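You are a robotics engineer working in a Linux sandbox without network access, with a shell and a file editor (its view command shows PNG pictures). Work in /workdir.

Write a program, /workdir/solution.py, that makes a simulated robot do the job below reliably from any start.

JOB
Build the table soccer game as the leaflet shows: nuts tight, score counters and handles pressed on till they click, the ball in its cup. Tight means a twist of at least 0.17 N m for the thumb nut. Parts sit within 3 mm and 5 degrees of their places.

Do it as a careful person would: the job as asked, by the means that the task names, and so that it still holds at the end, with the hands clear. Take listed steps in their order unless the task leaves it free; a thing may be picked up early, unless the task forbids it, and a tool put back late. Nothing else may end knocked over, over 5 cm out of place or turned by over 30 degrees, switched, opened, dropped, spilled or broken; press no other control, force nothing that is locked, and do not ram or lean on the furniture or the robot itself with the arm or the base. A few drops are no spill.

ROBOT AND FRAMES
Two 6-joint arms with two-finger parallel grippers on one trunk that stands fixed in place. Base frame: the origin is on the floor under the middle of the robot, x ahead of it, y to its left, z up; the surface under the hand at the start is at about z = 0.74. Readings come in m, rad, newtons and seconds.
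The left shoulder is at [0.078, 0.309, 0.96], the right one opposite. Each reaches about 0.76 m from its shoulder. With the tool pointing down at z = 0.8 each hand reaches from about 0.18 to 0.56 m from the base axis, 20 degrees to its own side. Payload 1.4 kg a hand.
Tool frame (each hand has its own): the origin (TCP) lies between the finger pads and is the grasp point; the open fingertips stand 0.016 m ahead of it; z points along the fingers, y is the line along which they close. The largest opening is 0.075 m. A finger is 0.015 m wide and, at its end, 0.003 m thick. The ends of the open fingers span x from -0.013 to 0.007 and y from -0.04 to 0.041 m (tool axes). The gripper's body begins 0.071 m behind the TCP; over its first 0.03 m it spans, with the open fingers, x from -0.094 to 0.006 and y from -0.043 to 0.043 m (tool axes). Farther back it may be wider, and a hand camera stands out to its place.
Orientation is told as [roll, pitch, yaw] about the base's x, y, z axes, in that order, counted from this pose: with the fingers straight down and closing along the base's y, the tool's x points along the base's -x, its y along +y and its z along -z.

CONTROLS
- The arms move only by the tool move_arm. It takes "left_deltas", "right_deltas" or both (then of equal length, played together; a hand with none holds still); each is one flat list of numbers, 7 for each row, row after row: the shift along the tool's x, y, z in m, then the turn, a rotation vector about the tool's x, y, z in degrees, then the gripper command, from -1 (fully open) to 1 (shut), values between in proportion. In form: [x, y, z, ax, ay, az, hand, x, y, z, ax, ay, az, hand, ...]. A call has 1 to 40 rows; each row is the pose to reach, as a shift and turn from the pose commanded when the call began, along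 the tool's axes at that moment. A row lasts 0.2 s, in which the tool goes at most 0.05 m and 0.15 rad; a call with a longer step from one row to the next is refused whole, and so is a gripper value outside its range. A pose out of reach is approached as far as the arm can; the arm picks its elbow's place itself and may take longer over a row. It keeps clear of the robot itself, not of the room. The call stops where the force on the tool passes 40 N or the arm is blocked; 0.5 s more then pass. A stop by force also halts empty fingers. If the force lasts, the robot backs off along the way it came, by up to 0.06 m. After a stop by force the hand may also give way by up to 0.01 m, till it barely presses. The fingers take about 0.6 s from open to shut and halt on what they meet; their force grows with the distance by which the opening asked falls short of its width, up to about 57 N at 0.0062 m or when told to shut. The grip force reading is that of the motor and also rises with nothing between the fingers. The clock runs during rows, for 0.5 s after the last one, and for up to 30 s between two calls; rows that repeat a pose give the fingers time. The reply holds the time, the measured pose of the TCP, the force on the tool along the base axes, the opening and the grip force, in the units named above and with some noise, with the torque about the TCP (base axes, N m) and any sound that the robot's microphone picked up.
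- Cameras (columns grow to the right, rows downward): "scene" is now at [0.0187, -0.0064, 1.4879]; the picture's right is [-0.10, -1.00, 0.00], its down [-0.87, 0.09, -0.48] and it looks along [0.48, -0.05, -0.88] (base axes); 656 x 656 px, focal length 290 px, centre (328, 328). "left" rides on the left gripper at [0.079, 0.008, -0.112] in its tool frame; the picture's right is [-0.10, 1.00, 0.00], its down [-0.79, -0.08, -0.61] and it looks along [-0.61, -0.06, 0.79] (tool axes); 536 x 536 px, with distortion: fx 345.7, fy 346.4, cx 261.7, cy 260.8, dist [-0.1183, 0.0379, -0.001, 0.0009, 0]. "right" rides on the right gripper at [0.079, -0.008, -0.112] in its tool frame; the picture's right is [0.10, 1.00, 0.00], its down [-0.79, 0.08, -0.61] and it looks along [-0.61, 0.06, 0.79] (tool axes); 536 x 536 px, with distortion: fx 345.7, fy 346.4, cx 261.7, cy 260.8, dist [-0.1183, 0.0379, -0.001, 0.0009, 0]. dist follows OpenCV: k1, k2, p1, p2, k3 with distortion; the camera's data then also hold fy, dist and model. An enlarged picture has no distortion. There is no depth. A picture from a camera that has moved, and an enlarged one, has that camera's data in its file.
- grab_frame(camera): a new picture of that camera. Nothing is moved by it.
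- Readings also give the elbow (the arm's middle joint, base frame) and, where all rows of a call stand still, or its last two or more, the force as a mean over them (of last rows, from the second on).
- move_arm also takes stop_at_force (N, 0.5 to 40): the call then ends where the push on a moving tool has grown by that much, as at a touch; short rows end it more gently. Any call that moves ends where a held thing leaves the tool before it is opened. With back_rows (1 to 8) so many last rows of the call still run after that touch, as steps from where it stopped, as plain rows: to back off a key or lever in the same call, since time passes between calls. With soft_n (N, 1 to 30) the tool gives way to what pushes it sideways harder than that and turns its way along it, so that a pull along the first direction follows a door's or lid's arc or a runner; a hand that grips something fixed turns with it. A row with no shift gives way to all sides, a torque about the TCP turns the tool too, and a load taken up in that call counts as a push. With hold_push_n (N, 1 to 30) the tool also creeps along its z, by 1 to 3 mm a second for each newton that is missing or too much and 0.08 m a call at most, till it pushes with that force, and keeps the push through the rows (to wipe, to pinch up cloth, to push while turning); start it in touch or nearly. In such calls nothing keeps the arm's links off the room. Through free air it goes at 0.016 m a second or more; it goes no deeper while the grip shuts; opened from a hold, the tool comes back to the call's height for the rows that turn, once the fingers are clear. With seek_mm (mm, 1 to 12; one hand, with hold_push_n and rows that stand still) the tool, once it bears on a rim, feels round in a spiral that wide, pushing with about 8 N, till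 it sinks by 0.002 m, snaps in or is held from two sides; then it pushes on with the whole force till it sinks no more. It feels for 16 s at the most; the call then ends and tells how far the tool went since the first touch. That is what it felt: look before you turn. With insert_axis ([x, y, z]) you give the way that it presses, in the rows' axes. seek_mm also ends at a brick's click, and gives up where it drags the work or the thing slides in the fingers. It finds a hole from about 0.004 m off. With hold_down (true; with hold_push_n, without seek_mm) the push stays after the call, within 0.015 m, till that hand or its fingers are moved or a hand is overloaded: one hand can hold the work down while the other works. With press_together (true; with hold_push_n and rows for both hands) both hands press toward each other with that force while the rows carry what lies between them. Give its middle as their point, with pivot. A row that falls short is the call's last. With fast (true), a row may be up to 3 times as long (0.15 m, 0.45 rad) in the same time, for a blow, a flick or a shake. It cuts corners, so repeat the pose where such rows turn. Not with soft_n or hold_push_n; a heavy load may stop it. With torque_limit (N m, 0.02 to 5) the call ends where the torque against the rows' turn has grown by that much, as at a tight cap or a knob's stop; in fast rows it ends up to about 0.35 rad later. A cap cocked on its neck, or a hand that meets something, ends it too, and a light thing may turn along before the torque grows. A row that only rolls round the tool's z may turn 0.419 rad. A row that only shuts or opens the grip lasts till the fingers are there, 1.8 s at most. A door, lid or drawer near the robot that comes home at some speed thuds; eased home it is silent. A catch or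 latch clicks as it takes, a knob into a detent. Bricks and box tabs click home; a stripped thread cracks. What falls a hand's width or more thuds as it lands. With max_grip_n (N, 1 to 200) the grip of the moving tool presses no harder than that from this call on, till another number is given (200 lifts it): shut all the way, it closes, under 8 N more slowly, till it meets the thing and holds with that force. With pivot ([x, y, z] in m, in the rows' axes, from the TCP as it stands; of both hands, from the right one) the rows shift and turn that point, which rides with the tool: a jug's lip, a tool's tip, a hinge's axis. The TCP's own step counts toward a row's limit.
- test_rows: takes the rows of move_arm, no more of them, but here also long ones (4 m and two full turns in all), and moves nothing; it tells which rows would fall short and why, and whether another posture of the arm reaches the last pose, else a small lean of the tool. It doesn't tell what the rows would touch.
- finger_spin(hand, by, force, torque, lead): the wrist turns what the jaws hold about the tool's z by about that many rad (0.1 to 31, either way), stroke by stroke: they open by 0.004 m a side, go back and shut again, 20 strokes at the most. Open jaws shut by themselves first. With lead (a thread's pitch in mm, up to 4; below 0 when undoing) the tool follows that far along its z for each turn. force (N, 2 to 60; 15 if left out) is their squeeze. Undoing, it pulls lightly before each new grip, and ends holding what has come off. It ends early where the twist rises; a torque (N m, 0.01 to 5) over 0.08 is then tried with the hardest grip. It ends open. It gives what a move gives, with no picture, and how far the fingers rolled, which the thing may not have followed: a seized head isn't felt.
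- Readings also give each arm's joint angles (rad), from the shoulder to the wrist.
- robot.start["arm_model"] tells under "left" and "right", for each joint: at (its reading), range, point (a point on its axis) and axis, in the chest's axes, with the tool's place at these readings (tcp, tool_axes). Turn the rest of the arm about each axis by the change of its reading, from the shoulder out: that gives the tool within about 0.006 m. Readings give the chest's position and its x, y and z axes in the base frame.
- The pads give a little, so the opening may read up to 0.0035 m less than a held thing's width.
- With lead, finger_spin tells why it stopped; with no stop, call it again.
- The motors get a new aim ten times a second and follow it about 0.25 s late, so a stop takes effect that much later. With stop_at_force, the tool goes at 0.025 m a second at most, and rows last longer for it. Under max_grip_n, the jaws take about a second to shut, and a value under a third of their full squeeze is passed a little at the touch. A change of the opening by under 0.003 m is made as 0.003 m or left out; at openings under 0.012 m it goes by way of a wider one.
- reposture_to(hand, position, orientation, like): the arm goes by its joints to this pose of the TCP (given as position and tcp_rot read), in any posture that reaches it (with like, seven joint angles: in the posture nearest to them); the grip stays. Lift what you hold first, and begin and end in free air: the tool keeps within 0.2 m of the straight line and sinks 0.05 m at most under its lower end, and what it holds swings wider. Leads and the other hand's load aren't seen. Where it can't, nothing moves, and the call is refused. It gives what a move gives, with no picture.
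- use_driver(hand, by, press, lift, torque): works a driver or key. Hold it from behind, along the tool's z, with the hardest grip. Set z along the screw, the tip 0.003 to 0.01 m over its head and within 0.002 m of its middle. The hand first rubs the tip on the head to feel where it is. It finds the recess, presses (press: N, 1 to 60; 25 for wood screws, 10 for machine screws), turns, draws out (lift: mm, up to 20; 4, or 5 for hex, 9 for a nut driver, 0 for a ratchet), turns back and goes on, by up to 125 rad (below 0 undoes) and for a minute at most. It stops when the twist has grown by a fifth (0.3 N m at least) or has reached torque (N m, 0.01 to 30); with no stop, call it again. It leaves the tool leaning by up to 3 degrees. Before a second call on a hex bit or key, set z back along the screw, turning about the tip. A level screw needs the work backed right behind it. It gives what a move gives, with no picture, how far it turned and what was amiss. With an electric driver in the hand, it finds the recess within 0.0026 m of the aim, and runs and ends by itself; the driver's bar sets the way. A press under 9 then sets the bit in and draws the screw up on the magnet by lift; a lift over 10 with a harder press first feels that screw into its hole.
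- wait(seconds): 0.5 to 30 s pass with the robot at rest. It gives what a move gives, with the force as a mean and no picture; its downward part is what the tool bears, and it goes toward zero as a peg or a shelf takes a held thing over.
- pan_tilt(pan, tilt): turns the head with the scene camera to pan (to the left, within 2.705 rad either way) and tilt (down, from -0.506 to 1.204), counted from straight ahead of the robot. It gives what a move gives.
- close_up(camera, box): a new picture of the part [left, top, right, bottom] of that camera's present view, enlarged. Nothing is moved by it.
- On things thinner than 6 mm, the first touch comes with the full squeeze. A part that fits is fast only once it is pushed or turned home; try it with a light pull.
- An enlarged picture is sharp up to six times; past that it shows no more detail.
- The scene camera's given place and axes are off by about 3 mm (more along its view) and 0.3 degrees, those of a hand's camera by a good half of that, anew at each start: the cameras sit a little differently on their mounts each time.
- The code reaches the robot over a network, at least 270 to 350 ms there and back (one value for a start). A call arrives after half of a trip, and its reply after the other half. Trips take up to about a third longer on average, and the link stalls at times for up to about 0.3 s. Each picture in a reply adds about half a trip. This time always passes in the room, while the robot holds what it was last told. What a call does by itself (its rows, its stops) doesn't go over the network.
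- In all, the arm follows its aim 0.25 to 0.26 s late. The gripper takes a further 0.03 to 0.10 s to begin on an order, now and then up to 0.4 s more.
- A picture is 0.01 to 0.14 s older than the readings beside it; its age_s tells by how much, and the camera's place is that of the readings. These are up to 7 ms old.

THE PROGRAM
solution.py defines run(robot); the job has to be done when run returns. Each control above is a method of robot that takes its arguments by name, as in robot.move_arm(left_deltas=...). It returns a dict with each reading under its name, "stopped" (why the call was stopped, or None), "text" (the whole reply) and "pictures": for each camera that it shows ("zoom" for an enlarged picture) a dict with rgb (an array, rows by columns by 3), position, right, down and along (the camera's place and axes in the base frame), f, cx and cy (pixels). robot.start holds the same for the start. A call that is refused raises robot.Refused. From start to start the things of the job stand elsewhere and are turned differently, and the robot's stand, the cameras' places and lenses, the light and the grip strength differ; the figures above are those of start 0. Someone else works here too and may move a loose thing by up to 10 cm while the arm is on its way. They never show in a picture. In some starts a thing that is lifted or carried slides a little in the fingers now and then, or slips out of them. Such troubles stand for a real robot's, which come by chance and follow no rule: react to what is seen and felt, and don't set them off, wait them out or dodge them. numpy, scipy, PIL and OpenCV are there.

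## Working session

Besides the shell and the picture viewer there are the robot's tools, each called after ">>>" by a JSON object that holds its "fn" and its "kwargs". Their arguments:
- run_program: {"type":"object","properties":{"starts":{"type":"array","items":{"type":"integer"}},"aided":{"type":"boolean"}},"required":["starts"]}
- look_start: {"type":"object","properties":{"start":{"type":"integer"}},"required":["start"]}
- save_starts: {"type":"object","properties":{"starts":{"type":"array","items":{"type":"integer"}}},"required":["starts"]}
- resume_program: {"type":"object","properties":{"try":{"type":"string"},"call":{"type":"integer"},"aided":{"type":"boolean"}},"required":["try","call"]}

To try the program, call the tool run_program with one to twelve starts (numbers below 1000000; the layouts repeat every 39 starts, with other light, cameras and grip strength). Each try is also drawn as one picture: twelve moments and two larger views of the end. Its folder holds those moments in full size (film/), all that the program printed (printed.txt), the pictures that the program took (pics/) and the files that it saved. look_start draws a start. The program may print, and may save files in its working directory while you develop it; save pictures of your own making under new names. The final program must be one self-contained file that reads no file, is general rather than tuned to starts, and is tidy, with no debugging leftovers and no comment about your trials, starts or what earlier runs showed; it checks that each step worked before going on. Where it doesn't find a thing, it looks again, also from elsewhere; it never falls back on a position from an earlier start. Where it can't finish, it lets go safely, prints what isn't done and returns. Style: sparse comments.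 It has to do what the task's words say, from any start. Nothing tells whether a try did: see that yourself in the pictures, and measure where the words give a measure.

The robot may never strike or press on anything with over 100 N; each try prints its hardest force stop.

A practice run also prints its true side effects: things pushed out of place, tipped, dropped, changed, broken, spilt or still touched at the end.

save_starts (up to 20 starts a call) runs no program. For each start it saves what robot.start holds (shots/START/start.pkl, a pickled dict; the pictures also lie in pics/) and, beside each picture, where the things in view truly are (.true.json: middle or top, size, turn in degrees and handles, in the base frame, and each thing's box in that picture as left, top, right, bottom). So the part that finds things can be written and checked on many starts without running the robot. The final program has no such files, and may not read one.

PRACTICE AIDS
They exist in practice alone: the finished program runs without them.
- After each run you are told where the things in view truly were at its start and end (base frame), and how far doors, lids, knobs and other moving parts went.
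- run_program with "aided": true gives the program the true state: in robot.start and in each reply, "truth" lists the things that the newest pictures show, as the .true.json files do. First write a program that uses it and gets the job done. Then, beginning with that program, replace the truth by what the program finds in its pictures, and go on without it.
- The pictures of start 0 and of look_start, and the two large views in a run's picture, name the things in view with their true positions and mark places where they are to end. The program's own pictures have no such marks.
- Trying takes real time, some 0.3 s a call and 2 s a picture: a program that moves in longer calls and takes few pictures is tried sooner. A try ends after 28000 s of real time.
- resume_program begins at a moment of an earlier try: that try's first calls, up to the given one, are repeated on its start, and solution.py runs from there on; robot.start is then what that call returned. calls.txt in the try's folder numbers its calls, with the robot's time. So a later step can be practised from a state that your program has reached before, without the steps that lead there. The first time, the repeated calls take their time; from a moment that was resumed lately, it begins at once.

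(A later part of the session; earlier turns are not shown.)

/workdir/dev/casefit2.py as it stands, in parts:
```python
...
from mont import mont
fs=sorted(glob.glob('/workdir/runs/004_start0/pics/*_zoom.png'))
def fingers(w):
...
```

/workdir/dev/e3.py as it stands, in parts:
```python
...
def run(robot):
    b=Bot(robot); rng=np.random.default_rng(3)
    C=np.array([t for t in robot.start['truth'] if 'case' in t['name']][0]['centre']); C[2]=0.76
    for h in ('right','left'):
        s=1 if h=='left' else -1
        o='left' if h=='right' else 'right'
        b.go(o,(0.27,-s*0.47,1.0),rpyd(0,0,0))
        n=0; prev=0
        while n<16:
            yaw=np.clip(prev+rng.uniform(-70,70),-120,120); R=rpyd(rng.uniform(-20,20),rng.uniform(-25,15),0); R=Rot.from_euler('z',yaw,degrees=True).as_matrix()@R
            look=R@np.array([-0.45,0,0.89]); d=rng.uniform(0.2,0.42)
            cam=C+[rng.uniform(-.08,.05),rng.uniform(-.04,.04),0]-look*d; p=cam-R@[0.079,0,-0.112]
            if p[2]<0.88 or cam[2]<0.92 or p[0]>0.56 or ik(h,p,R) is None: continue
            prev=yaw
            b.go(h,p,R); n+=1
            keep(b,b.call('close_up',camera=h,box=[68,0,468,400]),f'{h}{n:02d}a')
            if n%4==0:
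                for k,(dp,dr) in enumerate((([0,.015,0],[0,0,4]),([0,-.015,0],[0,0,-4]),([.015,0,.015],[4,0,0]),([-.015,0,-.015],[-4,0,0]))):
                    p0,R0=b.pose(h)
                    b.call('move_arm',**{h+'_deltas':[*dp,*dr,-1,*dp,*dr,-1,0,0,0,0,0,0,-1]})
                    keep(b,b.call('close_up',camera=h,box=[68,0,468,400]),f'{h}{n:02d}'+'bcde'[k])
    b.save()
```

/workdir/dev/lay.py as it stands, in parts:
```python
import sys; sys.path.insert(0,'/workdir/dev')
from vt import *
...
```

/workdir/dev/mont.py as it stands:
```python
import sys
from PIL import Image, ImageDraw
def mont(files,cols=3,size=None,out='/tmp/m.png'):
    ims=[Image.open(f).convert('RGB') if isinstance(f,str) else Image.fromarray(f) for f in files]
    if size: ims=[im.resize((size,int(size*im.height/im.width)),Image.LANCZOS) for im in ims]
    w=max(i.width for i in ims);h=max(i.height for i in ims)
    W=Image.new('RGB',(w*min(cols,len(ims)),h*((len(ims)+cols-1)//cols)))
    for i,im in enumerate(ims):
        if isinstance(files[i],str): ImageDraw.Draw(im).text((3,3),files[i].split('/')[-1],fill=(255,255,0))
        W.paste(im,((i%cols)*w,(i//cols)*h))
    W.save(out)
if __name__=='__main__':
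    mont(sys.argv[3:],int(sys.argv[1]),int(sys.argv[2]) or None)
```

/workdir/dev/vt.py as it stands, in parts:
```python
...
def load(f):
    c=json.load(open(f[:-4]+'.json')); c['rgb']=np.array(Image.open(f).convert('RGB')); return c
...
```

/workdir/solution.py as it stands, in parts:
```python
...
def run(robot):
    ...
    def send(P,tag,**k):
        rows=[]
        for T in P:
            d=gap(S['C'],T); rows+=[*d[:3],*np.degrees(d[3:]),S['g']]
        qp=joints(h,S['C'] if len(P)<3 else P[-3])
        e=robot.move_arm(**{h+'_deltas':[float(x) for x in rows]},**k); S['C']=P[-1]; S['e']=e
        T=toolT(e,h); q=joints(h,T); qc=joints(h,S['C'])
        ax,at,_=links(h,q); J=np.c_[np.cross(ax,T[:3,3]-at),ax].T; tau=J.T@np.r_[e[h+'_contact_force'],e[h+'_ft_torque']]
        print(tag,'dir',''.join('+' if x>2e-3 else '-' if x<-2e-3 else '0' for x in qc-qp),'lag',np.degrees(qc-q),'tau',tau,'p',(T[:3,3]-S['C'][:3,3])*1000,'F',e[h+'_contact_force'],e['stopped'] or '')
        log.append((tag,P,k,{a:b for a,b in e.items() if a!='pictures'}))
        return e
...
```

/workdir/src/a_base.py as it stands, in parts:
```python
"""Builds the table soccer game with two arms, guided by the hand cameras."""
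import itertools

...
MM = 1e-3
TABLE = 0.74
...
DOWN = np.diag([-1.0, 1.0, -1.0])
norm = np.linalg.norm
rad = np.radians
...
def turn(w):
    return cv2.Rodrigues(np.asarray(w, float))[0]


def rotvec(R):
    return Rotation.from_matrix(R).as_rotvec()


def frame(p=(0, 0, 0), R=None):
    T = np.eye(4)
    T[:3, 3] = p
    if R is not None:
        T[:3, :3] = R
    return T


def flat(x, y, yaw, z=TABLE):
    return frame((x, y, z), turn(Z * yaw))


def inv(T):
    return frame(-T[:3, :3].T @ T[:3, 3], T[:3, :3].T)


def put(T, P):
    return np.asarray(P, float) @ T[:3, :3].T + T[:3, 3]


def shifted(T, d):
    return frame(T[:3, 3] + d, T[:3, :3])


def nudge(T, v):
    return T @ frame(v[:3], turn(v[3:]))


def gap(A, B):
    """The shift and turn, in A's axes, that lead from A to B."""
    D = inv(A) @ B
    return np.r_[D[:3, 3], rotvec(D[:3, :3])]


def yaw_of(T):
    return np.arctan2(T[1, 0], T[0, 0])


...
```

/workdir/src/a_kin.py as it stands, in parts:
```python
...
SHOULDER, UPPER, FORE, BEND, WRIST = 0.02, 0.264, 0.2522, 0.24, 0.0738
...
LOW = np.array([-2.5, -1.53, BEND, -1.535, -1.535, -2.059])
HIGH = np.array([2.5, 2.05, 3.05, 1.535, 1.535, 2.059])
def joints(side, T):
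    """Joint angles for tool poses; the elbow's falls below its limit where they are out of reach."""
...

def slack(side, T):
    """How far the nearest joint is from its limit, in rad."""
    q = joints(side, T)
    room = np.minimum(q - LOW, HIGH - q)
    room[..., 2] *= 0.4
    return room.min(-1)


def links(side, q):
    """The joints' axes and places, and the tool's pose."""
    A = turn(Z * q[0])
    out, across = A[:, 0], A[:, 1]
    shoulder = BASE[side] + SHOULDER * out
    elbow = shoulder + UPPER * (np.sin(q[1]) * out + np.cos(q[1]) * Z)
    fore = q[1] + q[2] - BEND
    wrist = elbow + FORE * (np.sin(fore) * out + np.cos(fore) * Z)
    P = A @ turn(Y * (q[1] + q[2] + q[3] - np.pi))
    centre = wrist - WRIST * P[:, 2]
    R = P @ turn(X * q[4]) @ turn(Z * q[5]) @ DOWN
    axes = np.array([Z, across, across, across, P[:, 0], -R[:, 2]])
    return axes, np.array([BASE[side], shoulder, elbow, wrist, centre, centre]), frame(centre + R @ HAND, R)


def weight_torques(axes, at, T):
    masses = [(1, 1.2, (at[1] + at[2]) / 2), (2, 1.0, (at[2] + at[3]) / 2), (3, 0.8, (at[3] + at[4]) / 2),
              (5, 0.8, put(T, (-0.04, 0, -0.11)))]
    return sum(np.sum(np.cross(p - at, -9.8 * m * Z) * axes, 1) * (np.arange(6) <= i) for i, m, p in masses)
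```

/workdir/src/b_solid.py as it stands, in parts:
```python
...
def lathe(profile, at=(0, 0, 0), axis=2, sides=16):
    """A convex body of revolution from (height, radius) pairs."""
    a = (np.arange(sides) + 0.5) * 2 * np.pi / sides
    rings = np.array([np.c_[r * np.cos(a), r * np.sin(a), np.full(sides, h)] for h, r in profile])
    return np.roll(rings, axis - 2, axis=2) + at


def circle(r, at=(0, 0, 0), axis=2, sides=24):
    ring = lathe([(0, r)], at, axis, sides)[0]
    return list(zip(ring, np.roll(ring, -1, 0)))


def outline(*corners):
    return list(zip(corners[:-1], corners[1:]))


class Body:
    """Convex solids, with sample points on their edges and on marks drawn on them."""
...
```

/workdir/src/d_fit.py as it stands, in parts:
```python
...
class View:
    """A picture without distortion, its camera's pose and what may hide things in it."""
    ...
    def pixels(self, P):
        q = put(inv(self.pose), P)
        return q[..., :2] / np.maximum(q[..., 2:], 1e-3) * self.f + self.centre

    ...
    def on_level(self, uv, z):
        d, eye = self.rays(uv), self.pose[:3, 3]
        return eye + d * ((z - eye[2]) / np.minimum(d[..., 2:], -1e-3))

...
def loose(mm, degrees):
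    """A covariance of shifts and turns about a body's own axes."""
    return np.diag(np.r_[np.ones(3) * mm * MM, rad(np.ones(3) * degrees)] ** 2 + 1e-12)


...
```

```bash
cd /workdir && cat > src/c_parts.py <<'E'


def hand_body(width):
    """Fingers, gripper body and camera in the tool's frame, at this opening."""
    solids = [box(-94, 6, -62, 62, -105, -66), box(-78, -10, -34, 34, -200, -105), box(62, 98, -24, 24, -134, -98)]
    for s in (1, -1):
        def ring(z, x0, x1, thick):
            inner, outer = s * width / 2, s * (width / 2 + thick)
            return [(x0, inner, z), (x1, inner, z), (x1, outer, z), (x0, outer, z)]
        solids.append([ring(16, -6, 0, 3), ring(-71, -70, 6, 38)])
    return Body(solids, step=12)


def case_body():
    solids = [box(-150, 150, -83, 83, 0, 10), lathe([(28, 12.8), (35.7, 12.8)], (-163.8, -68, 0))]
    marks, z = circle(7.9, (-163.8, -68, 35.7)), 10.2
    stripes = outline((132, 76.7, z), (-132, 76.7, z), (-132, -76.7, z), (132, -76.7, z), (132, 76.7, z))
    stripes += [((0, -76.7, z), (0, 76.7, z))] + circle(24.4, (0, 0, z), sides=48)
    cuts = [-150, -103.8, -96.2, -37.8, -30.2, 30.2, 37.8, 96.2, 103.8, 150]
    for s in (1, -1):
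        wall = sorted((s * 83, s * 95))
        solids += [box(-150, 150, *wall, 0, 47)] + [box(*cuts[i:i + 2], *wall, 47, 54) for i in range(0, 10, 2)]
        solids += [box(*sorted((s * 150, s * 172.5)), -40, 40, 0, 10),
                   box(*sorted((s * 172.5, s * 175.5)), -40, 40, 0, 17.5)]
        stripes += outline((s * 132, 39.5, z), (s * 99.9, 39.5, z), (s * 99.9, -39.5, z), (s * 132, -39.5, z))
        marks += [((s * 138, -83, z), (s * 138, 83, z)), ((-138, s * 83, z), (138, s * 83, z))]
        for e in (1, -1):
            solids += [box(*sorted((e * 138, e * 150)), *sorted((s * 31, s * 83)), 0, 54),
                       lathe([(54, 3), (80, 3)], (e * 131.6, s * 89, 0), sides=12),
                       lathe([(54, 2), (62, 1.6)], (e * 144, s * 42, 0), sides=12)]
    return Body(solids, marks, stripes)


CASE = case_body()
E
cat > src/e_arm.py <<'E'


# ---------------------------------------------------------------- moving an arm

STIFFNESS = np.array([80.0, 80.0, 80.0, 10.0, 10.0, 10.0])
FRICTION = rad([[0.28, 0.6, 0.55, 0.3, 0.3, 0.3], [-0.28, -0.9, -0.6, -0.4, -0.3, -0.3]])
OPEN = 0.075


def camera_pose(picture):
    u, _, v = np.linalg.svd(np.array([picture["right"], picture["down"], picture["along"]]).T)
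    return frame(picture["position"], u @ v)


@functools.lru_cache(None)
def hand_at(mm):
    return hand_body(mm)


class Arm:
    """One arm. Poses are true ones; q holds joint readings, and aim the joint angles last commanded."""

    def __init__(self, robot, side):
        self.robot, self.side = robot, side
        self.errors = np.zeros(17)
        self.friction = FRICTION.copy()
        self.opening = OPEN
        self.lens = robot.start["pictures"][side]
        self.read(robot.start)
        self.aim = self.q
        self.mount = inv(links(side, self.q)[2]) @ camera_pose(self.lens)

    def read(self, reply):
        R = Rotation.from_euler("xyz", reply[self.side + "_tcp_rot"]).as_matrix() @ DOWN
        self.q = joints(self.side, frame(reply[self.side + "_position"], R))
        self.width = reply[self.side + "_grip_width"]
        self.reply = reply

    def bend(self, q):
        return self.errors[:6] + np.r_[0, self.errors[6:11]] * weight_torques(*links(self.side, q))

    def pose_at(self, q):
        return links(self.side, q + self.bend(q))[2]

    def reading_for(self, T):
        q = joints(self.side, T)
        return q - self.bend(q - self.errors[:6])

    def slack(self, T):
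        """How far the nearest joint stays from its limit, in rad."""
        q = joints(self.side, T)
        straight = q[..., 2] - BEND - max(self.errors[2], 0)
        q = q - self.errors[:6]
        room = np.minimum(q - LOW, HIGH - q)
        room[..., 2] = np.minimum(0.4 * straight, HIGH[2] - q[..., 2])
        return room.min(-1)

    @property
    def pose(self):
        return self.pose_at(self.q)

    @property
    def eye(self):
        return nudge(self.mount, self.errors[11:])

    @property
    def hand(self):
        return hand_at(int(round(self.width / MM)))

    def paced(self, path, pace=1.0):
        """Rows along a joint path that start and end gently."""
        poses = [links(self.side, q)[2] for q in path]
        steps = np.array([gap(a, b) for a, b in zip(poses, poses[1:])])
        cost = np.max([norm(steps[:, :3], axis=1) / 0.04, norm(steps[:, 3:], axis=1) / 0.115,
                       np.abs(np.diff(path, axis=0)).max(1) / 0.16], 0)
        s = np.r_[0, np.cumsum(cost / pace + 1e-9)]
        for n in itertools.count(2):
            speed = np.minimum(1, np.minimum(np.arange(1, n + 1) * 0.45, (np.arange(n, 0, -1) - 0.55) * 0.4))
            if speed.sum() >= s[-1]:
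                at = np.cumsum(speed) * s[-1] / speed.sum()
                return list(np.array([np.interp(at, s, joint) for joint in np.transpose(path)]).T)

    def line(self, A, B, pace=1.0):
        step = np.r_[B[:3, 3] - A[:3, 3], rotvec(A[:3, :3].T @ B[:3, :3])]
        n = 2 + int(norm(step[:3]) / 0.02 + norm(step[3:]) / 0.1)
        return self.paced([self.reading_for(frame(A[:3, 3] + t * step[:3], A[:3, :3] @ turn(t * step[3:])))
                           for t in np.linspace(0, 1, n)], pace)

    def leading(self, path):
        """Commands that run ahead of a path by what friction holds each joint back."""
        last, ahead, aims = self.q, np.clip(self.aim - self.q, *self.friction[::-1] * 1.3), []
        for q in path:
            moving = np.abs(q - last) > rad(0.04)
            ahead = np.where(moving, np.where(q > last, *self.friction), ahead)
            last = np.where(moving, q, last)
            aims.append(last + ahead)
        return aims

    def rows(self, aims):
        start = links(self.side, self.aim)[2]
        steps = np.array([gap(start, links(self.side, q)[2]) for q in aims])
        grip = np.full(len(aims), np.clip(1 - 2 * self.opening / OPEN, -1, 1))
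        return np.c_[steps[:, :3], np.degrees(steps[:, 3:]), grip].ravel().tolist()

    def send(self, aims, **options):
        for i in range(0, len(aims), 40):
            self.read(self.robot.move_arm(**{self.side + "_deltas": self.rows(aims[i:i + 40])}, **options))
            self.aim = aims[i:i + 40][-1]
            if self.reply["stopped"]:
                return False
        return True

    def follow(self, path, rest=1, free=True, **options):
        before = ([self.q] * 3 + path)[-4]
        aims = self.leading(path)
        done = self.send(aims + aims[-1:] * rest, **options)
        if done and free and rest:
            slid = path[-1] - before
            for way, sign in enumerate((1, -1)):
                seen = (sign * slid > rad(0.15)) & (sign * slid < rad(2.5))
                lag = FRICTION[way] + np.clip(self.aim - self.q - FRICTION[way], -rad(0.6), rad(0.6))
                self.friction[way] += 0.5 * seen * (lag - self.friction[way])
        return done

    def glide(self, T, pace=1.0, **options):
        return self.follow(self.line(self.pose, T, pace), **options)

    def swing(self, T, **options):
        return self.follow(self.paced(np.linspace(self.q, self.reading_for(T), 12)), **options)

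    def grip(self, opening, **options):
        self.opening = opening
        return self.send([self.aim], **options)

    def look(self, points=None, margin=12):
        """An enlarged picture that takes in these points, or the whole view."""
        lens, size = self.lens, len(self.lens["rgb"])
        middle, half = np.full(2, size / 2), size / 2
        if points is not None:
            q = put(inv(self.pose @ self.eye), points)
            xy = np.clip(q[:, :2] / np.maximum(q[:, 2:], 0.01), -1, 1)
            r2 = np.sum(xy ** 2, 1, keepdims=True)
            uv = xy * (1 + lens["dist"][0] * r2 + lens["dist"][1] * r2 ** 2) * lens["f"] + [lens["cx"], lens["cy"]]
            low, high = np.clip(uv.min(0) - margin, 0, size), np.clip(uv.max(0) + margin, 0, size)
            half = max((high - low).max() / 2, size / 10)
            middle = np.clip((low + high) / 2, half, size - half)
        box = np.clip(np.r_[middle - half, middle + half], 0, size).round().tolist()
        picture = self.robot.close_up(camera=self.side, box=box)["pictures"]["zoom"]
        self.q = joints(self.side, camera_pose(picture) @ inv(self.mount))
        view = View(picture, self.pose @ self.eye, [(self.hand, self.pose, 3 * MM)])
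        view.arm, view.q = self, self.q
        return view

    def viewpoints(self, target, distance, slants=(0, 15, 30, 45, 55), yaws=range(-180, 180, 15)):
        """Tool poses from which the camera sees a point clear of the fingers, the nearest first."""
        ray = np.array([-np.sin(rad(18)), 0, np.cos(rad(18))])
        R = np.array([turn(Z * rad(yaw)) @ turn(Y * rad(18 - slant)) @ DOWN for slant in slants for yaw in yaws])
        T = np.tile(np.eye(4), (len(R), 1, 1))
        T[:, :3, :3], T[:, :3, 3] = R, target - R @ (ray * distance + self.mount[:3, 3])
        cost = norm((joints(self.side, T) - self.q) * [1.5, 1, 1, 1, 1, 1], axis=1)
        cost += np.repeat(slants, len(yaws)) / 25
        return [T[i] for i in np.argsort(cost) if self.slack(T[i]) > 0.08]
E
cat > src/f_calib.py <<'E'


# ---------------------------------------------------------------- calibration

PRIOR = np.r_[[0.05] * 6, 0.004, 0.004, 0.006, 0.006, 0.006, [0.0015] * 3, [0.004] * 3]
EXPECTED = np.r_[[0.0] * 6, 0.006, 0.006, 0.006, 0.0, 0.0, [0.0] * 6]
PLAY = rad([0.15, 0.08, 0.08, 0.12, 0.15, 0.15])


def sensitivity(arm, q, B):
    """How a pose B that is seen from this posture shifts and turns with each of the arm's errors."""
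    axes, at, T = links(arm.side, q + arm.bend(q))
    R, p, eye = B[:3, :3], B[:3, 3], T @ arm.eye
    J = np.c_[np.cross(axes, p - at) @ R, axes @ R].T
    sag = (J * weight_torques(*links(arm.side, q)))[:, 1:]
    E = eye[:3, :3].T
    return np.c_[J, sag, np.r_[(E @ R).T, np.zeros((3, 3))], np.c_[np.cross(E, p - eye[:3, 3]) @ R, E @ R].T]


class Calibration:
    """Each arm's joint offsets, sag and camera mount, solved with the places of things that stand flat."""

    def __init__(self, arms):
        self.arms, self.places, self.sightings = list(arms), [], []
        self.spread = np.diag(np.tile(PRIOR, 2) ** 2)
        for arm in self.arms:
            arm.errors = EXPECTED.copy()

    def landmark(self, T):
        self.places.append(np.array([T[0, 3], T[1, 3], yaw_of(T)]))
        self.spread = np.pad(self.spread, (0, 3))
        return len(self.places) - 1

    def pose(self, mark):
        return flat(*self.places[mark])

    def linear(self, arm, q, B, mark):
        A = np.zeros((6, 34 + 3 * len(self.places)))
        k = 17 * self.arms.index(arm)
        A[:, k:k + 17] = sensitivity(arm, q, B)
        if mark is not None:
            A[:3, 34 + 3 * mark:36 + 3 * mark] = -B[:2, :3].T
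            A[3:, 36 + 3 * mark] = -B[2, :3]
        J = A[:, k:k + 6] * PLAY
        return A, J @ J.T + loose(0.15, 0.03)

    def doubt(self, view, B, mark=None):
        """The covariance of the pose at which a thing at B will appear in this view."""
        A, noise = self.linear(view.arm, view.q, B, mark)
        return 2 * (A @ self.spread @ A.T + noise)

    def add(self, view, found, mark):
        self.sightings.append(dict(arm=view.arm, q=view.q, seen=inv(view.pose) @ found.pose,
                                   spread=4 * found.spread, mark=mark))
        for _ in range(4):
            x = np.concatenate([arm.errors for arm in self.arms] + self.places)
            H = np.diag(np.r_[np.tile(PRIOR, 2) ** -2.0, np.full(len(x) - 34, 1e-2)])
            b = H @ np.r_[np.tile(EXPECTED, 2) - x[:34], np.zeros(len(x) - 34)]
            for s in self.sightings:
                arm = s["arm"]
                if "A" not in s or np.abs(arm.errors - s["errors"]).max() > 0.004:
                    B = arm.pose_at(s["q"]) @ arm.eye @ s["seen"]
                    A, noise = self.linear(arm, s["q"], B, s["mark"])
                    s.update(A=A, W=np.linalg.inv(noise + s["spread"]), x=x, errors=arm.errors, new="A" not in s,
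                             miss=gap(self.pose(s["mark"]), B))
                A, n = s["A"], len(s["x"])
                miss = s["miss"] + A @ (x[:n] - s["x"])
                W = s["W"] / (1 if s.pop("new", False) else 1 + miss @ s["W"] @ miss / 25)
                H[:n, :n] += A.T @ W @ A
                b[:n] -= A.T @ W @ miss
            self.spread = np.linalg.inv(H)
            step = self.spread @ b
            x = x + step
            self.arms[0].errors, self.arms[1].errors = x[:17], x[17:34]
            self.places = list(x[34:].reshape(-1, 3))
            if np.abs(step).max() < 2e-4:
                break
E
python3 - <<'E'
import re
p='/workdir/src/a_kin.py'; s=open(p).read()
a=s.index('def slack'); b=s.index('def links'); s=s[:a]+s[b:]
open(p,'w').write(s)
p='/workdir/src/a_base.py'; s=open(p).read()
s=s.replace('import itertools','import functools\nimport itertools'); open(p,'w').write(s)
E
cat > src/g_find.py <<'E'


# ---------------------------------------------------------------- finding things by colour

def is_green(c):
    return (c[..., 1] > 1.2 * c[..., 0]) & (c[..., 1] > 1.12 * c[..., 2]) & (c[..., 1] > 35)


def is_red(c):
    return (c[..., 0] > 2.3 * c[..., 1]) & (c[..., 0] > 2 * c[..., 2]) & (c[..., 2] > 0.6 * c[..., 1]) & (c[..., 0] > 70)


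def is_blue(c):
    return (c[..., 2] > 1.7 * c[..., 0]) & (c[..., 2] > 1.25 * c[..., 1]) & (c[..., 2] > 55)


def guess_case(view):
    """Rough poses of the case from its green pitch and the coloured boxes at its ends."""
    green = cv2.morphologyEx(is_green(view.image).astype(np.uint8), cv2.MORPH_CLOSE, np.ones((7, 7)))
    count, labels, stats, _ = cv2.connectedComponentsWithStats(green)
    if count < 2:
        return []
    uv = np.argwhere(labels == 1 + np.argmax(stats[1:, 4]))[:, ::-1]
    hull = cv2.convexHull(uv)
    middle, size, angle = cv2.minAreaRect(view.on_level(hull[:, 0], TABLE + 0.01)[:, :2].astype(np.float32))
    if not (0.12 < max(size) < 0.4 and 0.07 < min(size) < 0.25):
        return []
    yaw = rad(angle) + (np.pi / 2 if size[1] > size[0] else 0)
    along = np.array([np.cos(yaw), np.sin(yaw)])
    near = cv2.dilate(cv2.fillConvexPoly(np.zeros_like(green), hull, 1), np.ones((9, 9))) > 0
    ends = []
    for sign, test in ((-1, is_red), (1, is_blue)):
        spots = view.on_level(np.argwhere(test(view.image) & near)[:, ::-1], TABLE + 0.01)[:, :2]
        if len(spots) > 60:
            ends.append((sign, np.median(spots, 0)))
    if not ends:
        return []
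    if sum(sign * (spot - middle) @ along for sign, spot in ends) < 0:
        yaw, along = yaw + np.pi, -along
    centres = [spot - sign * 0.116 * along for sign, spot in ends]
    return [flat(*c, yaw) for c in [np.mean(centres, 0)] + centres * (len(ends) > 1) + [middle]]


def find_case(view, others=()):
    best = Fit(None)
    for T in guess_case(view):
        sight = T[:3, :3].T @ (T[:3, 3] - view.pose[:3, 3])
        spread = loose(4, 3.5)
        spread[:3, :3] += np.outer(sight, sight) * 0.04 ** 2
        found = fit([view], CASE, T, spread, others, rounds=2)
        found = fit([view], CASE, found.pose, spread / 2, others)
        best = max(best, found, key=lambda f: f.score)
        if best.score > 0.7:
            break
    return best
E
cat > dev/rec.py <<'E'


# ======================== dev recorder
import pickle, time as _time, traceback
np.set_printoptions(precision=2, suppress=True, linewidth=190)


class Tape:
    def __init__(s, robot):
        s.r, s.start, s.Refused, s.n, s.t = robot, robot.start, robot.Refused, 0, 0.0
        s.f = None if getattr(robot, 'replay', False) else open('tape.pkl', 'wb')
        s.keep('start', {}, robot.start, True)

    def keep(s, name, k, r, rgb=False):
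        if s.f:
            if isinstance(r, dict):
                r = dict(r, pictures={c: {a: b for a, b in p.items() if a != 'rgb' or rgb} for c, p in r.get('pictures', {}).items()})
            pickle.dump((name, k, r), s.f); s.f.flush()

    def __getattr__(s, name):
        def call(**k):
            try:
                r = getattr(s.r, name)(**k)
            except s.Refused as e:
                s.keep(name, k, str(e)); print('REFUSED', name, e); raise
            s.n += 1; s.t = r.get('time', s.t); s.keep(name, k, r)
            if r.get('stopped'): print(f'[{s.n} {s.t:.0f}s] STOPPED', name, r['stopped'])
            for key in r:
                if 'sound' in key or 'heard' in key: print(f'[{s.n} {s.t:.0f}s]', key, r[key])
            return r
        return call


def mmd(g): return np.r_[np.asarray(g[:3]) * 1000, np.degrees(g[3:])]
def truth(r, name): return [t for t in r.get('truth', []) if name in t['name']]
E
cat > dev/build.py <<'E'
import sys,glob
src=''.join(open(f).read() for f in sorted(glob.glob('/workdir/src/*.py')))
for f in sys.argv[1:]: src+=open(f'/workdir/dev/{f}.py').read()
open('/workdir/solution.py','w').write(src)
compile(src,'solution.py','exec')
print(len(src.splitlines()),'lines')
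E
cat > dev/env.py <<'E'
import sys,glob,json,pickle,os,time
sys.path.insert(0,'/workdir/dev')
from PIL import Image
from mont import mont
for _f in sorted(glob.glob('/workdir/src/*.py'))+['/workdir/dev/rec.py']: exec(compile(open(_f).read(),_f,'exec'))
def tape(d):
    out=[]; f=open(d+'/tape.pkl','rb')
    while True:
        try: out.append(pickle.load(f))
        except Exception: break
    pics=iter(sorted((p for p in glob.glob(d+'/pics/*_zoom.png')),key=lambda p:int(os.path.basename(p).split('_')[0])))
    for name,k,r in out:
        if name=='close_up' and isinstance(r,dict): r['pictures']['zoom']['file']=next(pics,None)
    return out
def rgb(p): return dict(p,rgb=np.array(Image.open(p['file']).convert('RGB')))
class End(BaseException): pass
class Replay:
    replay=True
    class Refused(Exception): pass
    def __init__(s,d,stop=None): s.T=tape(d); s.start=s.T[0][2]; s.i=0; s.stop=stop; s.warned=False
    def __getattr__(s,name):
        def call(**k):
            s.i+=1
            if s.i>=len(s.T) or s.i==s.stop: raise End()
            n,k0,r=s.T[s.i]
            if n!=name: print('DIVERGED at',s.i,n,name); raise End()
            if isinstance(r,str): raise s.Refused(r)
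            if n=='close_up': r=dict(r,pictures={'zoom':rgb(r['pictures']['zoom'])})
            return r
        return call
def draw(view,items,k=1):
    im=cv2.resize(view.rgb,None,fx=k,fy=k,interpolation=cv2.INTER_CUBIC)
    for n,(B,T) in enumerate(items):
        i,_=B.seen(put(inv(T),view.pose[:3,3])); i=i[put(inv(view.pose)@T,B.p[i])[:,2]>0.02]
        a=(view.pixels(put(T,B.p[i]-B.dir[i]*B.length[i,None]*.3))+.5)*k-.5; b=(view.pixels(put(T,B.p[i]+B.dir[i]*B.length[i,None]*.3))+.5)*k-.5
        for p,q in zip(a,b):
            if np.abs(np.r_[p,q]).max()<5000: cv2.line(im,tuple((p*16).astype(int)),tuple((q*16).astype(int)),[(0,255,255),(255,0,255),(255,255,0)][n%3],1,cv2.LINE_AA,4)
    return im
E
cat > /tmp/t.py <<'E'
import sys; sys.path.insert(0,'/workdir/dev')
from env import *
def toolT(e,h): return frame(e[h+'_position'],Rotation.from_euler('xyz',e[h+'_tcp_rot']).as_matrix()@DOWN)
for i in range(27):
    s=pickle.load(open(f'/workdir/shots/{i}/start.pkl','rb')); c=dict(s['pictures']['right'])
    K=np.array([[c['f'],0,c['cx']-.5],[0,c['fy'],c['cy']-.5],[0,0,1]]); K2=np.array([[313,0,c['cx']-.5],[0,313,c['cy']-.5],[0,0,1]])
    c['rgb']=cv2.undistort(c['rgb'],K,np.array(c['dist']),None,K2); c['f']=313
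    v=View(c,camera_pose(c),[(hand_at(75),toolT(s,'right'),.003)])
    t=[t for t in json.load(open(f'/workdir/shots/{i}/pics/000_scene.true.json'))['things'] if 'case' in t['name']][0]
    T0=flat(*t['centre'][:2],rad(t['yaw']+90)); t0=time.time(); r=find_case(v)
    print(i,round(r.score,2),round(r.count),mmd(gap(T0,r.pose)) if r.pose is not None else None,round(time.time()-t0,2))
E
python3 /tmp/t.py
```

```text
0 0.0 0 None 0.11
1 0.0 0 None 0.11
2 0.0 0 None 0.1
3 0.0 0 None 0.09
4 0.0 0 None 0.09
5 0.0 0 None 0.09
6 0.0 0 None 0.1
7 0.0 0 None 0.09
8 0.0 0 None 0.1
9 0.0 0 None 0.1
10 0.0 0 None 0.11
11 0.0 0 None 0.1
12 0.0 0 None 0.1
13 0.0 0 None 0.1
14 0.0 0 None 0.1
15 0.0 0 None 0.11
16 0.0 0 None 0.1
17 0.0 0 None 0.11
18 0.0 0 None 0.09
19 0.0 0 None 0.08
20 0.0 0 None 0.08
21 0.0 0 None 0.08
22 0.0 0 None 0.1
23 0.0 0 None 0.1
24 0.0 0 None 0.1
25 0.0 0 None 0.1
26 0.0 0 None 0.1
```

```bash
cd /workdir && python3 - <<'E'
p='/workdir/src/c_parts.py'; s=open(p).read()
s=s.replace('''def hand_body(width):
    """Fingers, gripper body and camera in the tool's frame, at this opening."""
    solids = [box(-94, 6, -62, 62, -105, -66), box(-78, -10, -34, 34, -200, -105), box(62, 98, -24, 24, -134, -98)]
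''','''@functools.lru_cache(None)
def hand_at(width, camera=True):
    """Fingers, gripper body and camera in the tool's frame, at this opening."""
    solids = [box(-94, 6, -62, 62, -105, -66), box(-78, -10, -34, 34, -200, -105)]
    solids += [box(62, 98, -24, 24, -134, -98)] * camera
''')
open(p,'w').write(s)
p='/workdir/src/e_arm.py'; s=open(p).read()
s=s.replace('''@functools.lru_cache(None)
def hand_at(mm):
    return hand_body(mm)


''','').replace("[(self.hand, self.pose, 3 * MM)]","[(hand_at(round(self.width / MM), False), self.pose, 3 * MM)]").replace("int(round(self.width / MM))","round(self.width / MM)")
open(p,'w').write(s)
E
sed -i 's/hand_at(75)/hand_at(75,False)/' /tmp/t.py; python3 /tmp/t.py
```

```text
0 0.88 472 [ 9.08  0.05  8.89 -0.7  -1.46 -0.  ] 0.27
1 0.83 492 [ 5.62 -5.26 11.99  1.88 -1.11 -4.78] 0.24
2 0.85 583 [ 7.11  5.24  7.68 -0.71 -0.73  2.57] 0.23
3 0.85 472 [1.56 2.47 3.01 0.07 0.15 0.7 ] 0.17
4 0.86 706 [-12.07 -24.23   4.25  -2.13   2.64  -4.96] 0.22
5 0.87 584 [16.38 10.25 13.04 -1.3  -2.78  3.88] 0.2
6 0.84 633 [-16.28  -7.67  -6.03  -1.59   3.18   0.69] 0.24
7 0.85 595 [  3.69 -12.83   0.2   -1.67   0.18  -0.46] 0.22
8 0.85 673 [  4.65 -16.72  -0.55  -2.31   0.27  -2.84] 0.25
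9 0.84 523 [ 1.96 13.31  5.98  1.79 -0.37  0.55] 0.23
10 0.82 445 [-16.34 -21.21 -10.54  -3.12   4.15   1.55] 0.23
11 0.85 495 [-0.92  3.47  0.97 -0.49  1.22  2.85] 0.2
12 0.86 578 [ 5.58 12.13 14.58  1.57 -1.97 -0.56] 0.23
13 0.81 520 [ 8.15  1.51  7.3   0.36 -1.04 -0.18] 0.23
14 0.86 473 [ 6.07 11.8  11.03  2.49 -1.14 -0.6 ] 0.22
15 0.87 562 [  9.5  -15.79   1.51  -2.44  -1.57   1.52] 0.23
16 0.88 323 [ 8.7  -2.25  6.78 -1.59 -0.81  1.1 ] 0.17
17 0.84 762 [-8.72 -2.47 -3.54  0.13  3.45  0.09] 0.28
18 0.84 552 [-9.11  2.63 -2.38 -0.26  2.41  1.81] 0.24
19 0.85 736 [ -8.54 -21.72   2.61  -1.68   2.84  -4.79] 0.26
20 0.85 795 [ 5.48 -0.87  5.78  0.69 -0.62 -3.76] 0.27
21 0.84 665 [-19.39 -23.07  -2.87  -2.04   4.63  -1.77] 0.26
22 0.84 758 [ 8.35  4.66  6.16  1.49 -1.61 -2.65] 0.27
23 0.84 754 [15.89 10.69 11.07  3.37 -3.5  -4.95] 0.28
24 0.88 789 [-2.24  4.31  6.14 -0.35 -0.74  3.3 ] 0.27
25 0.84 674 [-2.43 -1.82  1.48  0.73  0.83 -0.99] 0.27
26 0.83 606 [-23.02   9.9    9.39   0.21   3.5   -4.41] 0.26
```

```bash
cd /workdir && cat > dev/x0.py <<'E'


PARK = {"left": flat(0.30, 0.42, 0, 0.98) @ frame(R=DOWN), "right": flat(0.30, -0.42, 0, 0.98) @ frame(R=DOWN)}
def sync(arm):
    T = links(arm.side, arm.q)[2]; t0 = arm.robot.t
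    r = arm.robot.reposture_to(hand=arm.side, position=T[:3, 3].tolist(), orientation=Rotation.from_matrix(T[:3, :3] @ DOWN).as_euler('xyz').tolist())
    arm.aim = arm.q; arm.read(r); print('sync', arm.robot.t - t0, np.degrees(arm.aim - arm.q), r['text'][:80].replace('\n', ' | '))
def travel(arm, T, high=0.9):
    A = arm.pose; path = []
    A2 = shifted(A, Z * max(0, high - A[2, 3])); B2 = shifted(T, Z * max(0, high - T[2, 3]))
    if A2[2, 3] > A[2, 3]: path += arm.line(A, A2)
    path += arm.paced(np.linspace(arm.reading_for(A2), arm.reading_for(B2), 12))
    if B2[2, 3] > T[2, 3]: path += arm.line(B2, T)
    arm.follow(path, rest=2)
def see_case(cal, arm, mark, points=None, others=()):
    view = arm.look(points); T = cal.pose(mark)
    found = fit([view], CASE, T, cal.doubt(view, T, mark), others)
    if found.score < 0.65:
        print('   poor', found.score); found = max(found, find_case(view), key=lambda f: f.score)
    if found.score > 0.6: cal.add(view, found, mark)
    print(arm.side, 'case', mmd(gap(T, found.pose)), round(found.score, 2), round(found.count))
    return found
def calibrate(robot, n=8):
    L, R = Arm(robot, 'left'), Arm(robot, 'right'); cal = Calibration([L, R])
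    sync(L); sync(R)
    view = R.look(); found = find_case(view); mark = cal.landmark(found.pose); cal.add(view, found, mark)
    for arm in (R, L):
        for k in range(n):
            C = cal.pose(mark); best = []
            for d, x in ((0.2, -0.07), (0.33, 0.0)):
                for T in arm.viewpoints(put(C, (x * np.sign(C[0, 0]), 0, 0.02)), d, (0, 20, 40, 55), range(-180, 180, 30)):
                    if put(T, arm.hand.corners)[:, 2].min() < 0.86 or T[2, 3] < 0.88: continue
                    q = arm.reading_for(T); A, N = cal.linear(arm, q, C, mark)
                    gain = np.linalg.slogdet(np.eye(6) + np.linalg.solve(N + loose(0.3, 0.1), A @ cal.spread @ A.T))[1]
                    best.append((gain - 0.5 * np.abs(q - arm.q).max(), len(best), T))
            g, _, T = max(best); travel(arm, T); print(len(best), round(g, 1), np.degrees(arm.q).round(), end=' ')
            see_case(cal, arm, mark)
        print(np.degrees(arm.errors[:11]), mmd(arm.errors[11:]), cal.places[mark] * [1000, 1000, 57.3], robot.t)
        travel(arm, PARK[arm.side])
    return L, R, cal, mark
def tool(p, yaw, tilt=0, roll=0): return frame(p, turn(Z * rad(yaw)) @ turn(-Y * rad(tilt)) @ turn(X * rad(roll)) @ DOWN)
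def keep(view, tag):
    pickle.dump(dict(rgb=view.rgb, f=view.f, cx=view.centre[0] + .5, cy=view.centre[1] + .5, pose=view.pose, tool=view.arm.pose, width=view.arm.width), open(f'v_{tag}.pkl', 'wb'))
E
cat > dev/x1.py <<'E'
def run(robot):
    robot = Tape(robot)
    L, R, cal, mark = calibrate(robot)
    C = cal.pose(mark); rng = np.random.default_rng(0)
    for k in range(6):
        while True:
            T = tool(put(C, (rng.uniform(-.12, 0), rng.uniform(-.07, .07), 0.115)), rng.uniform(-80, 100), rng.uniform(0, 20))
            if R.slack(T) > 0.15: break
        travel(R, T)
        for j in range(4):
            print('   miss', mmd(gap(T, R.pose)), 'lag', np.degrees(R.aim - R.q), 'dq', np.degrees(R.q - R.reading_for(T)))
            if j == 1: see_case(cal, R, mark); print('   after look', mmd(gap(T, R.pose)))
            if j < 3:
                T = shifted(T, -Z * (0.005, 0.003, 0.0)[j]); R.glide(T, 0.1)
    print(np.degrees(R.friction))
    travel(R, PARK['right'])
    # the left hand seen by the right camera
    for i, (yaw, roll, w) in enumerate(((0, 0, .075), (-90, 0, .075), (-90, 0, 0), (-45, 0, 0))):
        T = tool((0.36, 0.06, 0.93), yaw); travel(L, T); L.grip(w)
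        for j, (d, s, ys) in enumerate(((0.26, 72, (90,)), (0.27, 80, (60,)))):
            V = R.viewpoints(T[:3, 3] + Z * 0.05, d, (s,), ys)
            if V:
                travel(R, V[0]); v = R.look(put(L.pose, L.hand.corners) * [1, 1, 0] + Z * np.minimum(put(L.pose, L.hand.corners)[:, 2:], 1.06)); keep(v, f'hand{i}{j}')
                pickle.dump((L.pose, L.width), open(f'h_hand{i}{j}.pkl', 'wb'))
    travel(R, PARK['right']); travel(L, PARK['left'])
    # drag
    C = cal.pose(mark); s = np.sign(C[0, 0])
    T = C @ tool((-0.144 * s, 0.064, 0.046), 90)
    if R.slack(T) < 0.05: T = T @ frame(R=turn(Z * np.pi))
    R.opening = 0.03; travel(R, shifted(T, Z * 0.04)); R.glide(T, 0.4); R.grip(0); print('width', R.width)
    for k in range(1, 7):
        R.follow(R.line(R.pose, shifted(T, np.array([-0.012, -0.006, 0]) * k), 0.2), free=False)
        print(mmd(gap(T, R.pose)), R.reply['right_contact_force'], np.degrees(R.aim - R.q))
    R.follow([R.q], free=False); R.grip(0.03); R.glide(shifted(R.pose, Z * 0.12)); R.grip(0.075)
    travel(R, tool((0.33, -0.2, 1.0), 0)); f = find_case(R.look()); print(mmd(gap(C, f.pose)))
    travel(R, PARK['right'])
E
python3 dev/build.py rec x0 x1
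```

```text
791 lines
```

>>> {"fn": "run_program", "kwargs": {"starts": [5,9]}}

```text
start 5: the program crashed; ended at 173 s after 79 calls; force stops 0; side effects: none; picture: runs/009_start5/film.png
truly, at the start (base frame, m): soccer game case middle [0.462, -0.141, 0.781], turned -92.0 degrees; red defense rod middle [0.402, 0.457, 0.776], turned -82.0 degrees; blue attack rod middle [0.39, 0.368, 0.776], turned -92.0 degrees; red attack rod middle [0.407, 0.502, 0.776], turned -92.0 degrees; blue defense rod middle [0.396, 0.412, 0.776], turned -82.0 degrees; goal middle [0.309, -0.321, 0.76], turned -96.0 degrees; side rail middle [0.628, 0.219, 0.746], turned -93.0 degrees; goal middle [0.366, -0.296, 0.76], turned -92.0 degrees; side rail middle [0.432, -0.43, 0.746], turned 101.0 degrees; small ball middle [0.505, -0.326, 0.751], turned -94.0 degrees; rod handle middle [0.258, 0.059, 0.75], turned 160.0 degrees; thumb nut middle [0.329, 0.24, 0.746], turned -158.0 degrees; rod handle middle [0.347, 0.062, 0.75], turned 23.0 degrees; thumb nut middle [0.662, 0.082, 0.746], turned -108.0 degrees; rod handle middle [0.417, 0.128, 0.75], turned 174.0 degrees; thumb nut middle [0.409, 0.204, 0.746], turned 10.0 degrees
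truly, at the end (base frame, m): soccer game case middle [0.462, -0.141, 0.781], turned -92.0 degrees; red defense rod middle [0.402, 0.457, 0.776], turned -82.0 degrees; blue attack rod middle [0.39, 0.368, 0.776], turned -92.0 degrees; red attack rod middle [0.407, 0.502, 0.776], turned -92.0 degrees; blue defense rod middle [0.396, 0.412, 0.776], turned -82.0 degrees; goal middle [0.309, -0.321, 0.76], turned -96.0 degrees; side rail middle [0.628, 0.219, 0.746], turned -93.0 degrees; goal middle [0.366, -0.296, 0.76], turned -92.0 degrees; side rail middle [0.432, -0.43, 0.746], turned 101.0 degrees; small ball middle [0.505, -0.326, 0.751], turned -94.0 degrees; rod handle middle [0.258, 0.059, 0.75], turned 160.0 degrees; thumb nut middle [0.329, 0.24, 0.746], turned -158.0 degrees; rod handle middle [0.347, 0.062, 0.75], turned 23.0 degrees; thumb nut middle [0.662, 0.082, 0.746], turned -108.0 degrees; rod handle middle [0.417, 0.128, 0.75], turned 174.0 degrees; thumb nut middle [0.409, 0.204, 0.746], turned 10.0 degrees
]
   miss [ 0.46 -0.31  0.65 -0.1  -0.07  0.01] lag [-0.16  0.68  0.08  0.02  0.29  0.45] dq [-0.   -0.18  0.42 -0.41  0.02  0.  ]
right case [-0.54 -0.63 -0.48 -0.1  -0.02 -0.  ] 0.96 689
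   after look [ 0.39 -0.37  0.96 -0.06 -0.11 -0.07]
   miss [-1.65  1.59  0.01 -0.31 -0.22  0.2 ] lag [-0.13  0.51 -0.18  0.1   0.26 -0.35] dq [-0.04  0.11 -0.29 -0.25  0.06 -0.12]
   miss [ 2.87 -1.64  1.95  0.41  0.12 -0.55] lag [ 0.08 -0.69 -0.38  0.26 -0.14  0.14] dq [ 0.21 -0.06  0.63 -0.2  -0.22  0.3 ]
   miss [-1.35  0.72 -0.58  0.06 -0.17 -0.27] lag [ 0.05  0.64  0.29 -0.19  0.39  0.43] dq [ 0.23 -0.08 -0.17  0.   -0.05  0.03]
   miss [-0.83 -0.07 -0.14  0.1  -0.07 -0.16] lag [-0.24  0.54  0.28 -0.16  0.42  0.4 ] dq [ 0.09  0.02 -0.16 -0.03 -0.09  0.06]
right case [-0.07  0.32  0.74  0.31 -0.08 -0.15] 0.83 649
   after look [-1.14 -0.47  0.1   0.17 -0.04 -0.33]
   miss [ 1.37  0.29 -0.   -0.13  0.18 -0.05] lag [-0.13  0.58  0.11 -0.3   0.24 -0.57] dq [-0.06 -0.06  0.09  0.13  0.07  0.12]
   miss [ 0.95  1.53  0.92  0.07  0.36 -0.  ] lag [-0.06  0.4  -0.51 -0.26 -0.1  -0.2 ] dq [ 0.33  0.15  0.04  0.05 -0.26 -0.3 ]
[[ 0.29  0.56  0.15  0.17  0.29  0.46]
 [-0.2  -0.77 -0.47 -0.24 -0.37 -0.53]]
REFUSED move_arm row 1 steps farther than a row can; nothing moved
Traceback (most recent call last):
  File "solution.py", line 778, in run
    travel(R, V[0]); v = R.look(put(L.pose, L.hand.corners) * [1, 1, 0] + Z * np.minimum(put(L.pose, L.hand.corners)[:, 2:], 1.06)); keep(v, f'hand{i}{j}')
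    ~~~~~~^^^^^^^^^
  File "solution.py", line 726, in travel
    arm.follow(path, rest=2)
    ~~~~~~~~~~^^^^^^^^^^^^^^
  File "solution.py", line 499, in follow
    done = self.send(aims + aims[-1:] * rest, **options)
  File "solution.py", line 490, in send
    self.read(self.robot.move_arm(**{self.side + "_deltas": self.rows(aims[i:i + 40])}, **options))
              ~~~~~~~~~~~~~~~~~~~^^^^^^^^^^^^^^^^^^^^^^^^^^^^^^^^^^^^^^^^^^^^^^^^^^^^^^^^^^^^^^^^^
  File "solution.py", line 700, in call
    r = getattr(s.r, name)(**k)
Refused: row 1 steps farther than a row can; nothing moved

start 9: the program crashed; ended at 19 s after 10 calls; force stops 0; side effects: none; picture: runs/009_start9/film.png
truly, at the start (base frame, m): soccer game case middle [0.472, -0.129, 0.781], turned -89.0 degrees; red defense rod middle [0.432, 0.439, 0.776], turned -89.0 degrees; blue attack rod middle [0.415, 0.351, 0.776], turned -98.0 degrees; red attack rod middle [0.44, 0.483, 0.776], turned -98.0 degrees; blue defense rod middle [0.424, 0.395, 0.776], turned -89.0 degrees; goal middle [0.381, -0.337, 0.76], turned -31.0 degrees; side rail middle [0.408, 0.255, 0.746], turned -91.0 degrees; goal middle [0.596, -0.315, 0.76], turned -140.0 degrees; side rail middle [0.445, -0.47, 0.746], turned -77.0 degrees; small ball middle [0.247, -0.19, 0.751], turned 150.0 degrees; rod handle middle [0.258, 0.018, 0.75], turned 148.0 degrees; thumb nut middle [0.279, 0.164, 0.746], turned 78.0 degrees; rod handle middle [0.355, 0.098, 0.75], turned -12.0 degrees; thumb nut middle [0.265, -0.061, 0.746], turned 94.0 degrees; rod handle middle [0.415, 0.116, 0.75], turned 168.0 degrees; thumb nut middle [0.579, 0.176, 0.746], turned -109.0 degrees
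truly, at the end (base frame, m): soccer game case middle [0.472, -0.129, 0.781], turned -89.0 degrees; red defense rod middle [0.432, 0.439, 0.776], turned -89.0 degrees; blue attack rod middle [0.415, 0.351, 0.776], turned -98.0 degrees; red attack rod middle [0.44, 0.483, 0.776], turned -98.0 degrees; blue defense rod middle [0.424, 0.395, 0.776], turned -89.0 degrees; goal middle [0.381, -0.337, 0.76], turned -31.0 degrees; side rail middle [0.408, 0.255, 0.746], turned -91.0 degrees; goal middle [0.596, -0.315, 0.76], turned -140.0 degrees; small ball middle [0.247, -0.19, 0.751], turned 150.0 degrees; rod handle middle [0.258, 0.018, 0.75], turned 148.0 degrees; thumb nut middle [0.279, 0.164, 0.746], turned 78.0 degrees; rod handle middle [0.355, 0.098, 0.75], turned -12.0 degrees; thumb nut middle [0.265, -0.061, 0.746], turned 94.0 degrees; rod handle middle [0.415, 0.116, 0.75], turned 168.0 degrees; thumb nut middle [0.579, 0.176, 0.746], turned -109.0 degrees; rod handle middle [0.432, 0.036, 0.75], turned -32.0 degrees
sync 0.9 [-0.02  0.11 -0.13  0.11 -0.06  0.02] time: 0.9 | left_position: [0.3159, 0.1142, 0.9701] | left_tcp_rot: [0.005, -0.009, 
sync 1.1 [ 0.01 -0.02  0.02 -0.    0.    0.11] time: 2.0 | left_position: [0.3159, 0.1142, 0.9701] | left_tcp_rot: [0.005, -0.009, 
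13 17.1 [-5. 31. 80. 70. 38. 96.] right case [-3.71 -3.8  -7.48 -0.28  0.37 -0.4 ] 0.88 749
12 9.5 [ 41.  -4. 129.  25. -22. -33.] right case [-1.57  0.03  2.33  0.3   0.09 -0.02] 0.9 708
14 5.3 [ 40.  27.  79.  66. -18.  48.] right case [ 1.45 -2.69  1.27  0.17 -0.02  0.04] 0.92 996
REFUSED move_arm row 1 steps farther than a row can; nothing moved
Traceback (most recent call last):
  File "solution.py", line 758, in run
    L, R, cal, mark = calibrate(robot)
                      ~~~~~~~~~^^^^^^^
  File "solution.py", line 748, in calibrate
    g, _, T = max(best); travel(arm, T); print(len(best), round(g, 1), np.degrees(arm.q).round(), end=' ')
                         ~~~~~~^^^^^^^^
  File "solution.py", line 726, in travel
    arm.follow(path, rest=2)
    ~~~~~~~~~~^^^^^^^^^^^^^^
  File "solution.py", line 499, in follow
    done = self.send(aims + aims[-1:] * rest, **options)
  File "solution.py", line 490, in send
    self.read(self.robot.move_arm(**{self.side + "_deltas": self.rows(aims[i:i + 40])}, **options))
              ~~~~~~~~~~~~~~~~~~~^^^^^^^^^^^^^^^^^^^^^^^^^^^^^^^^^^^^^^^^^^^^^^^^^^^^^^^^^^^^^^^^^
  File "solution.py", line 700, in call
    r = getattr(s.r, name)(**k)
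Refused: row 1 steps farther than a row can; nothing moved
```

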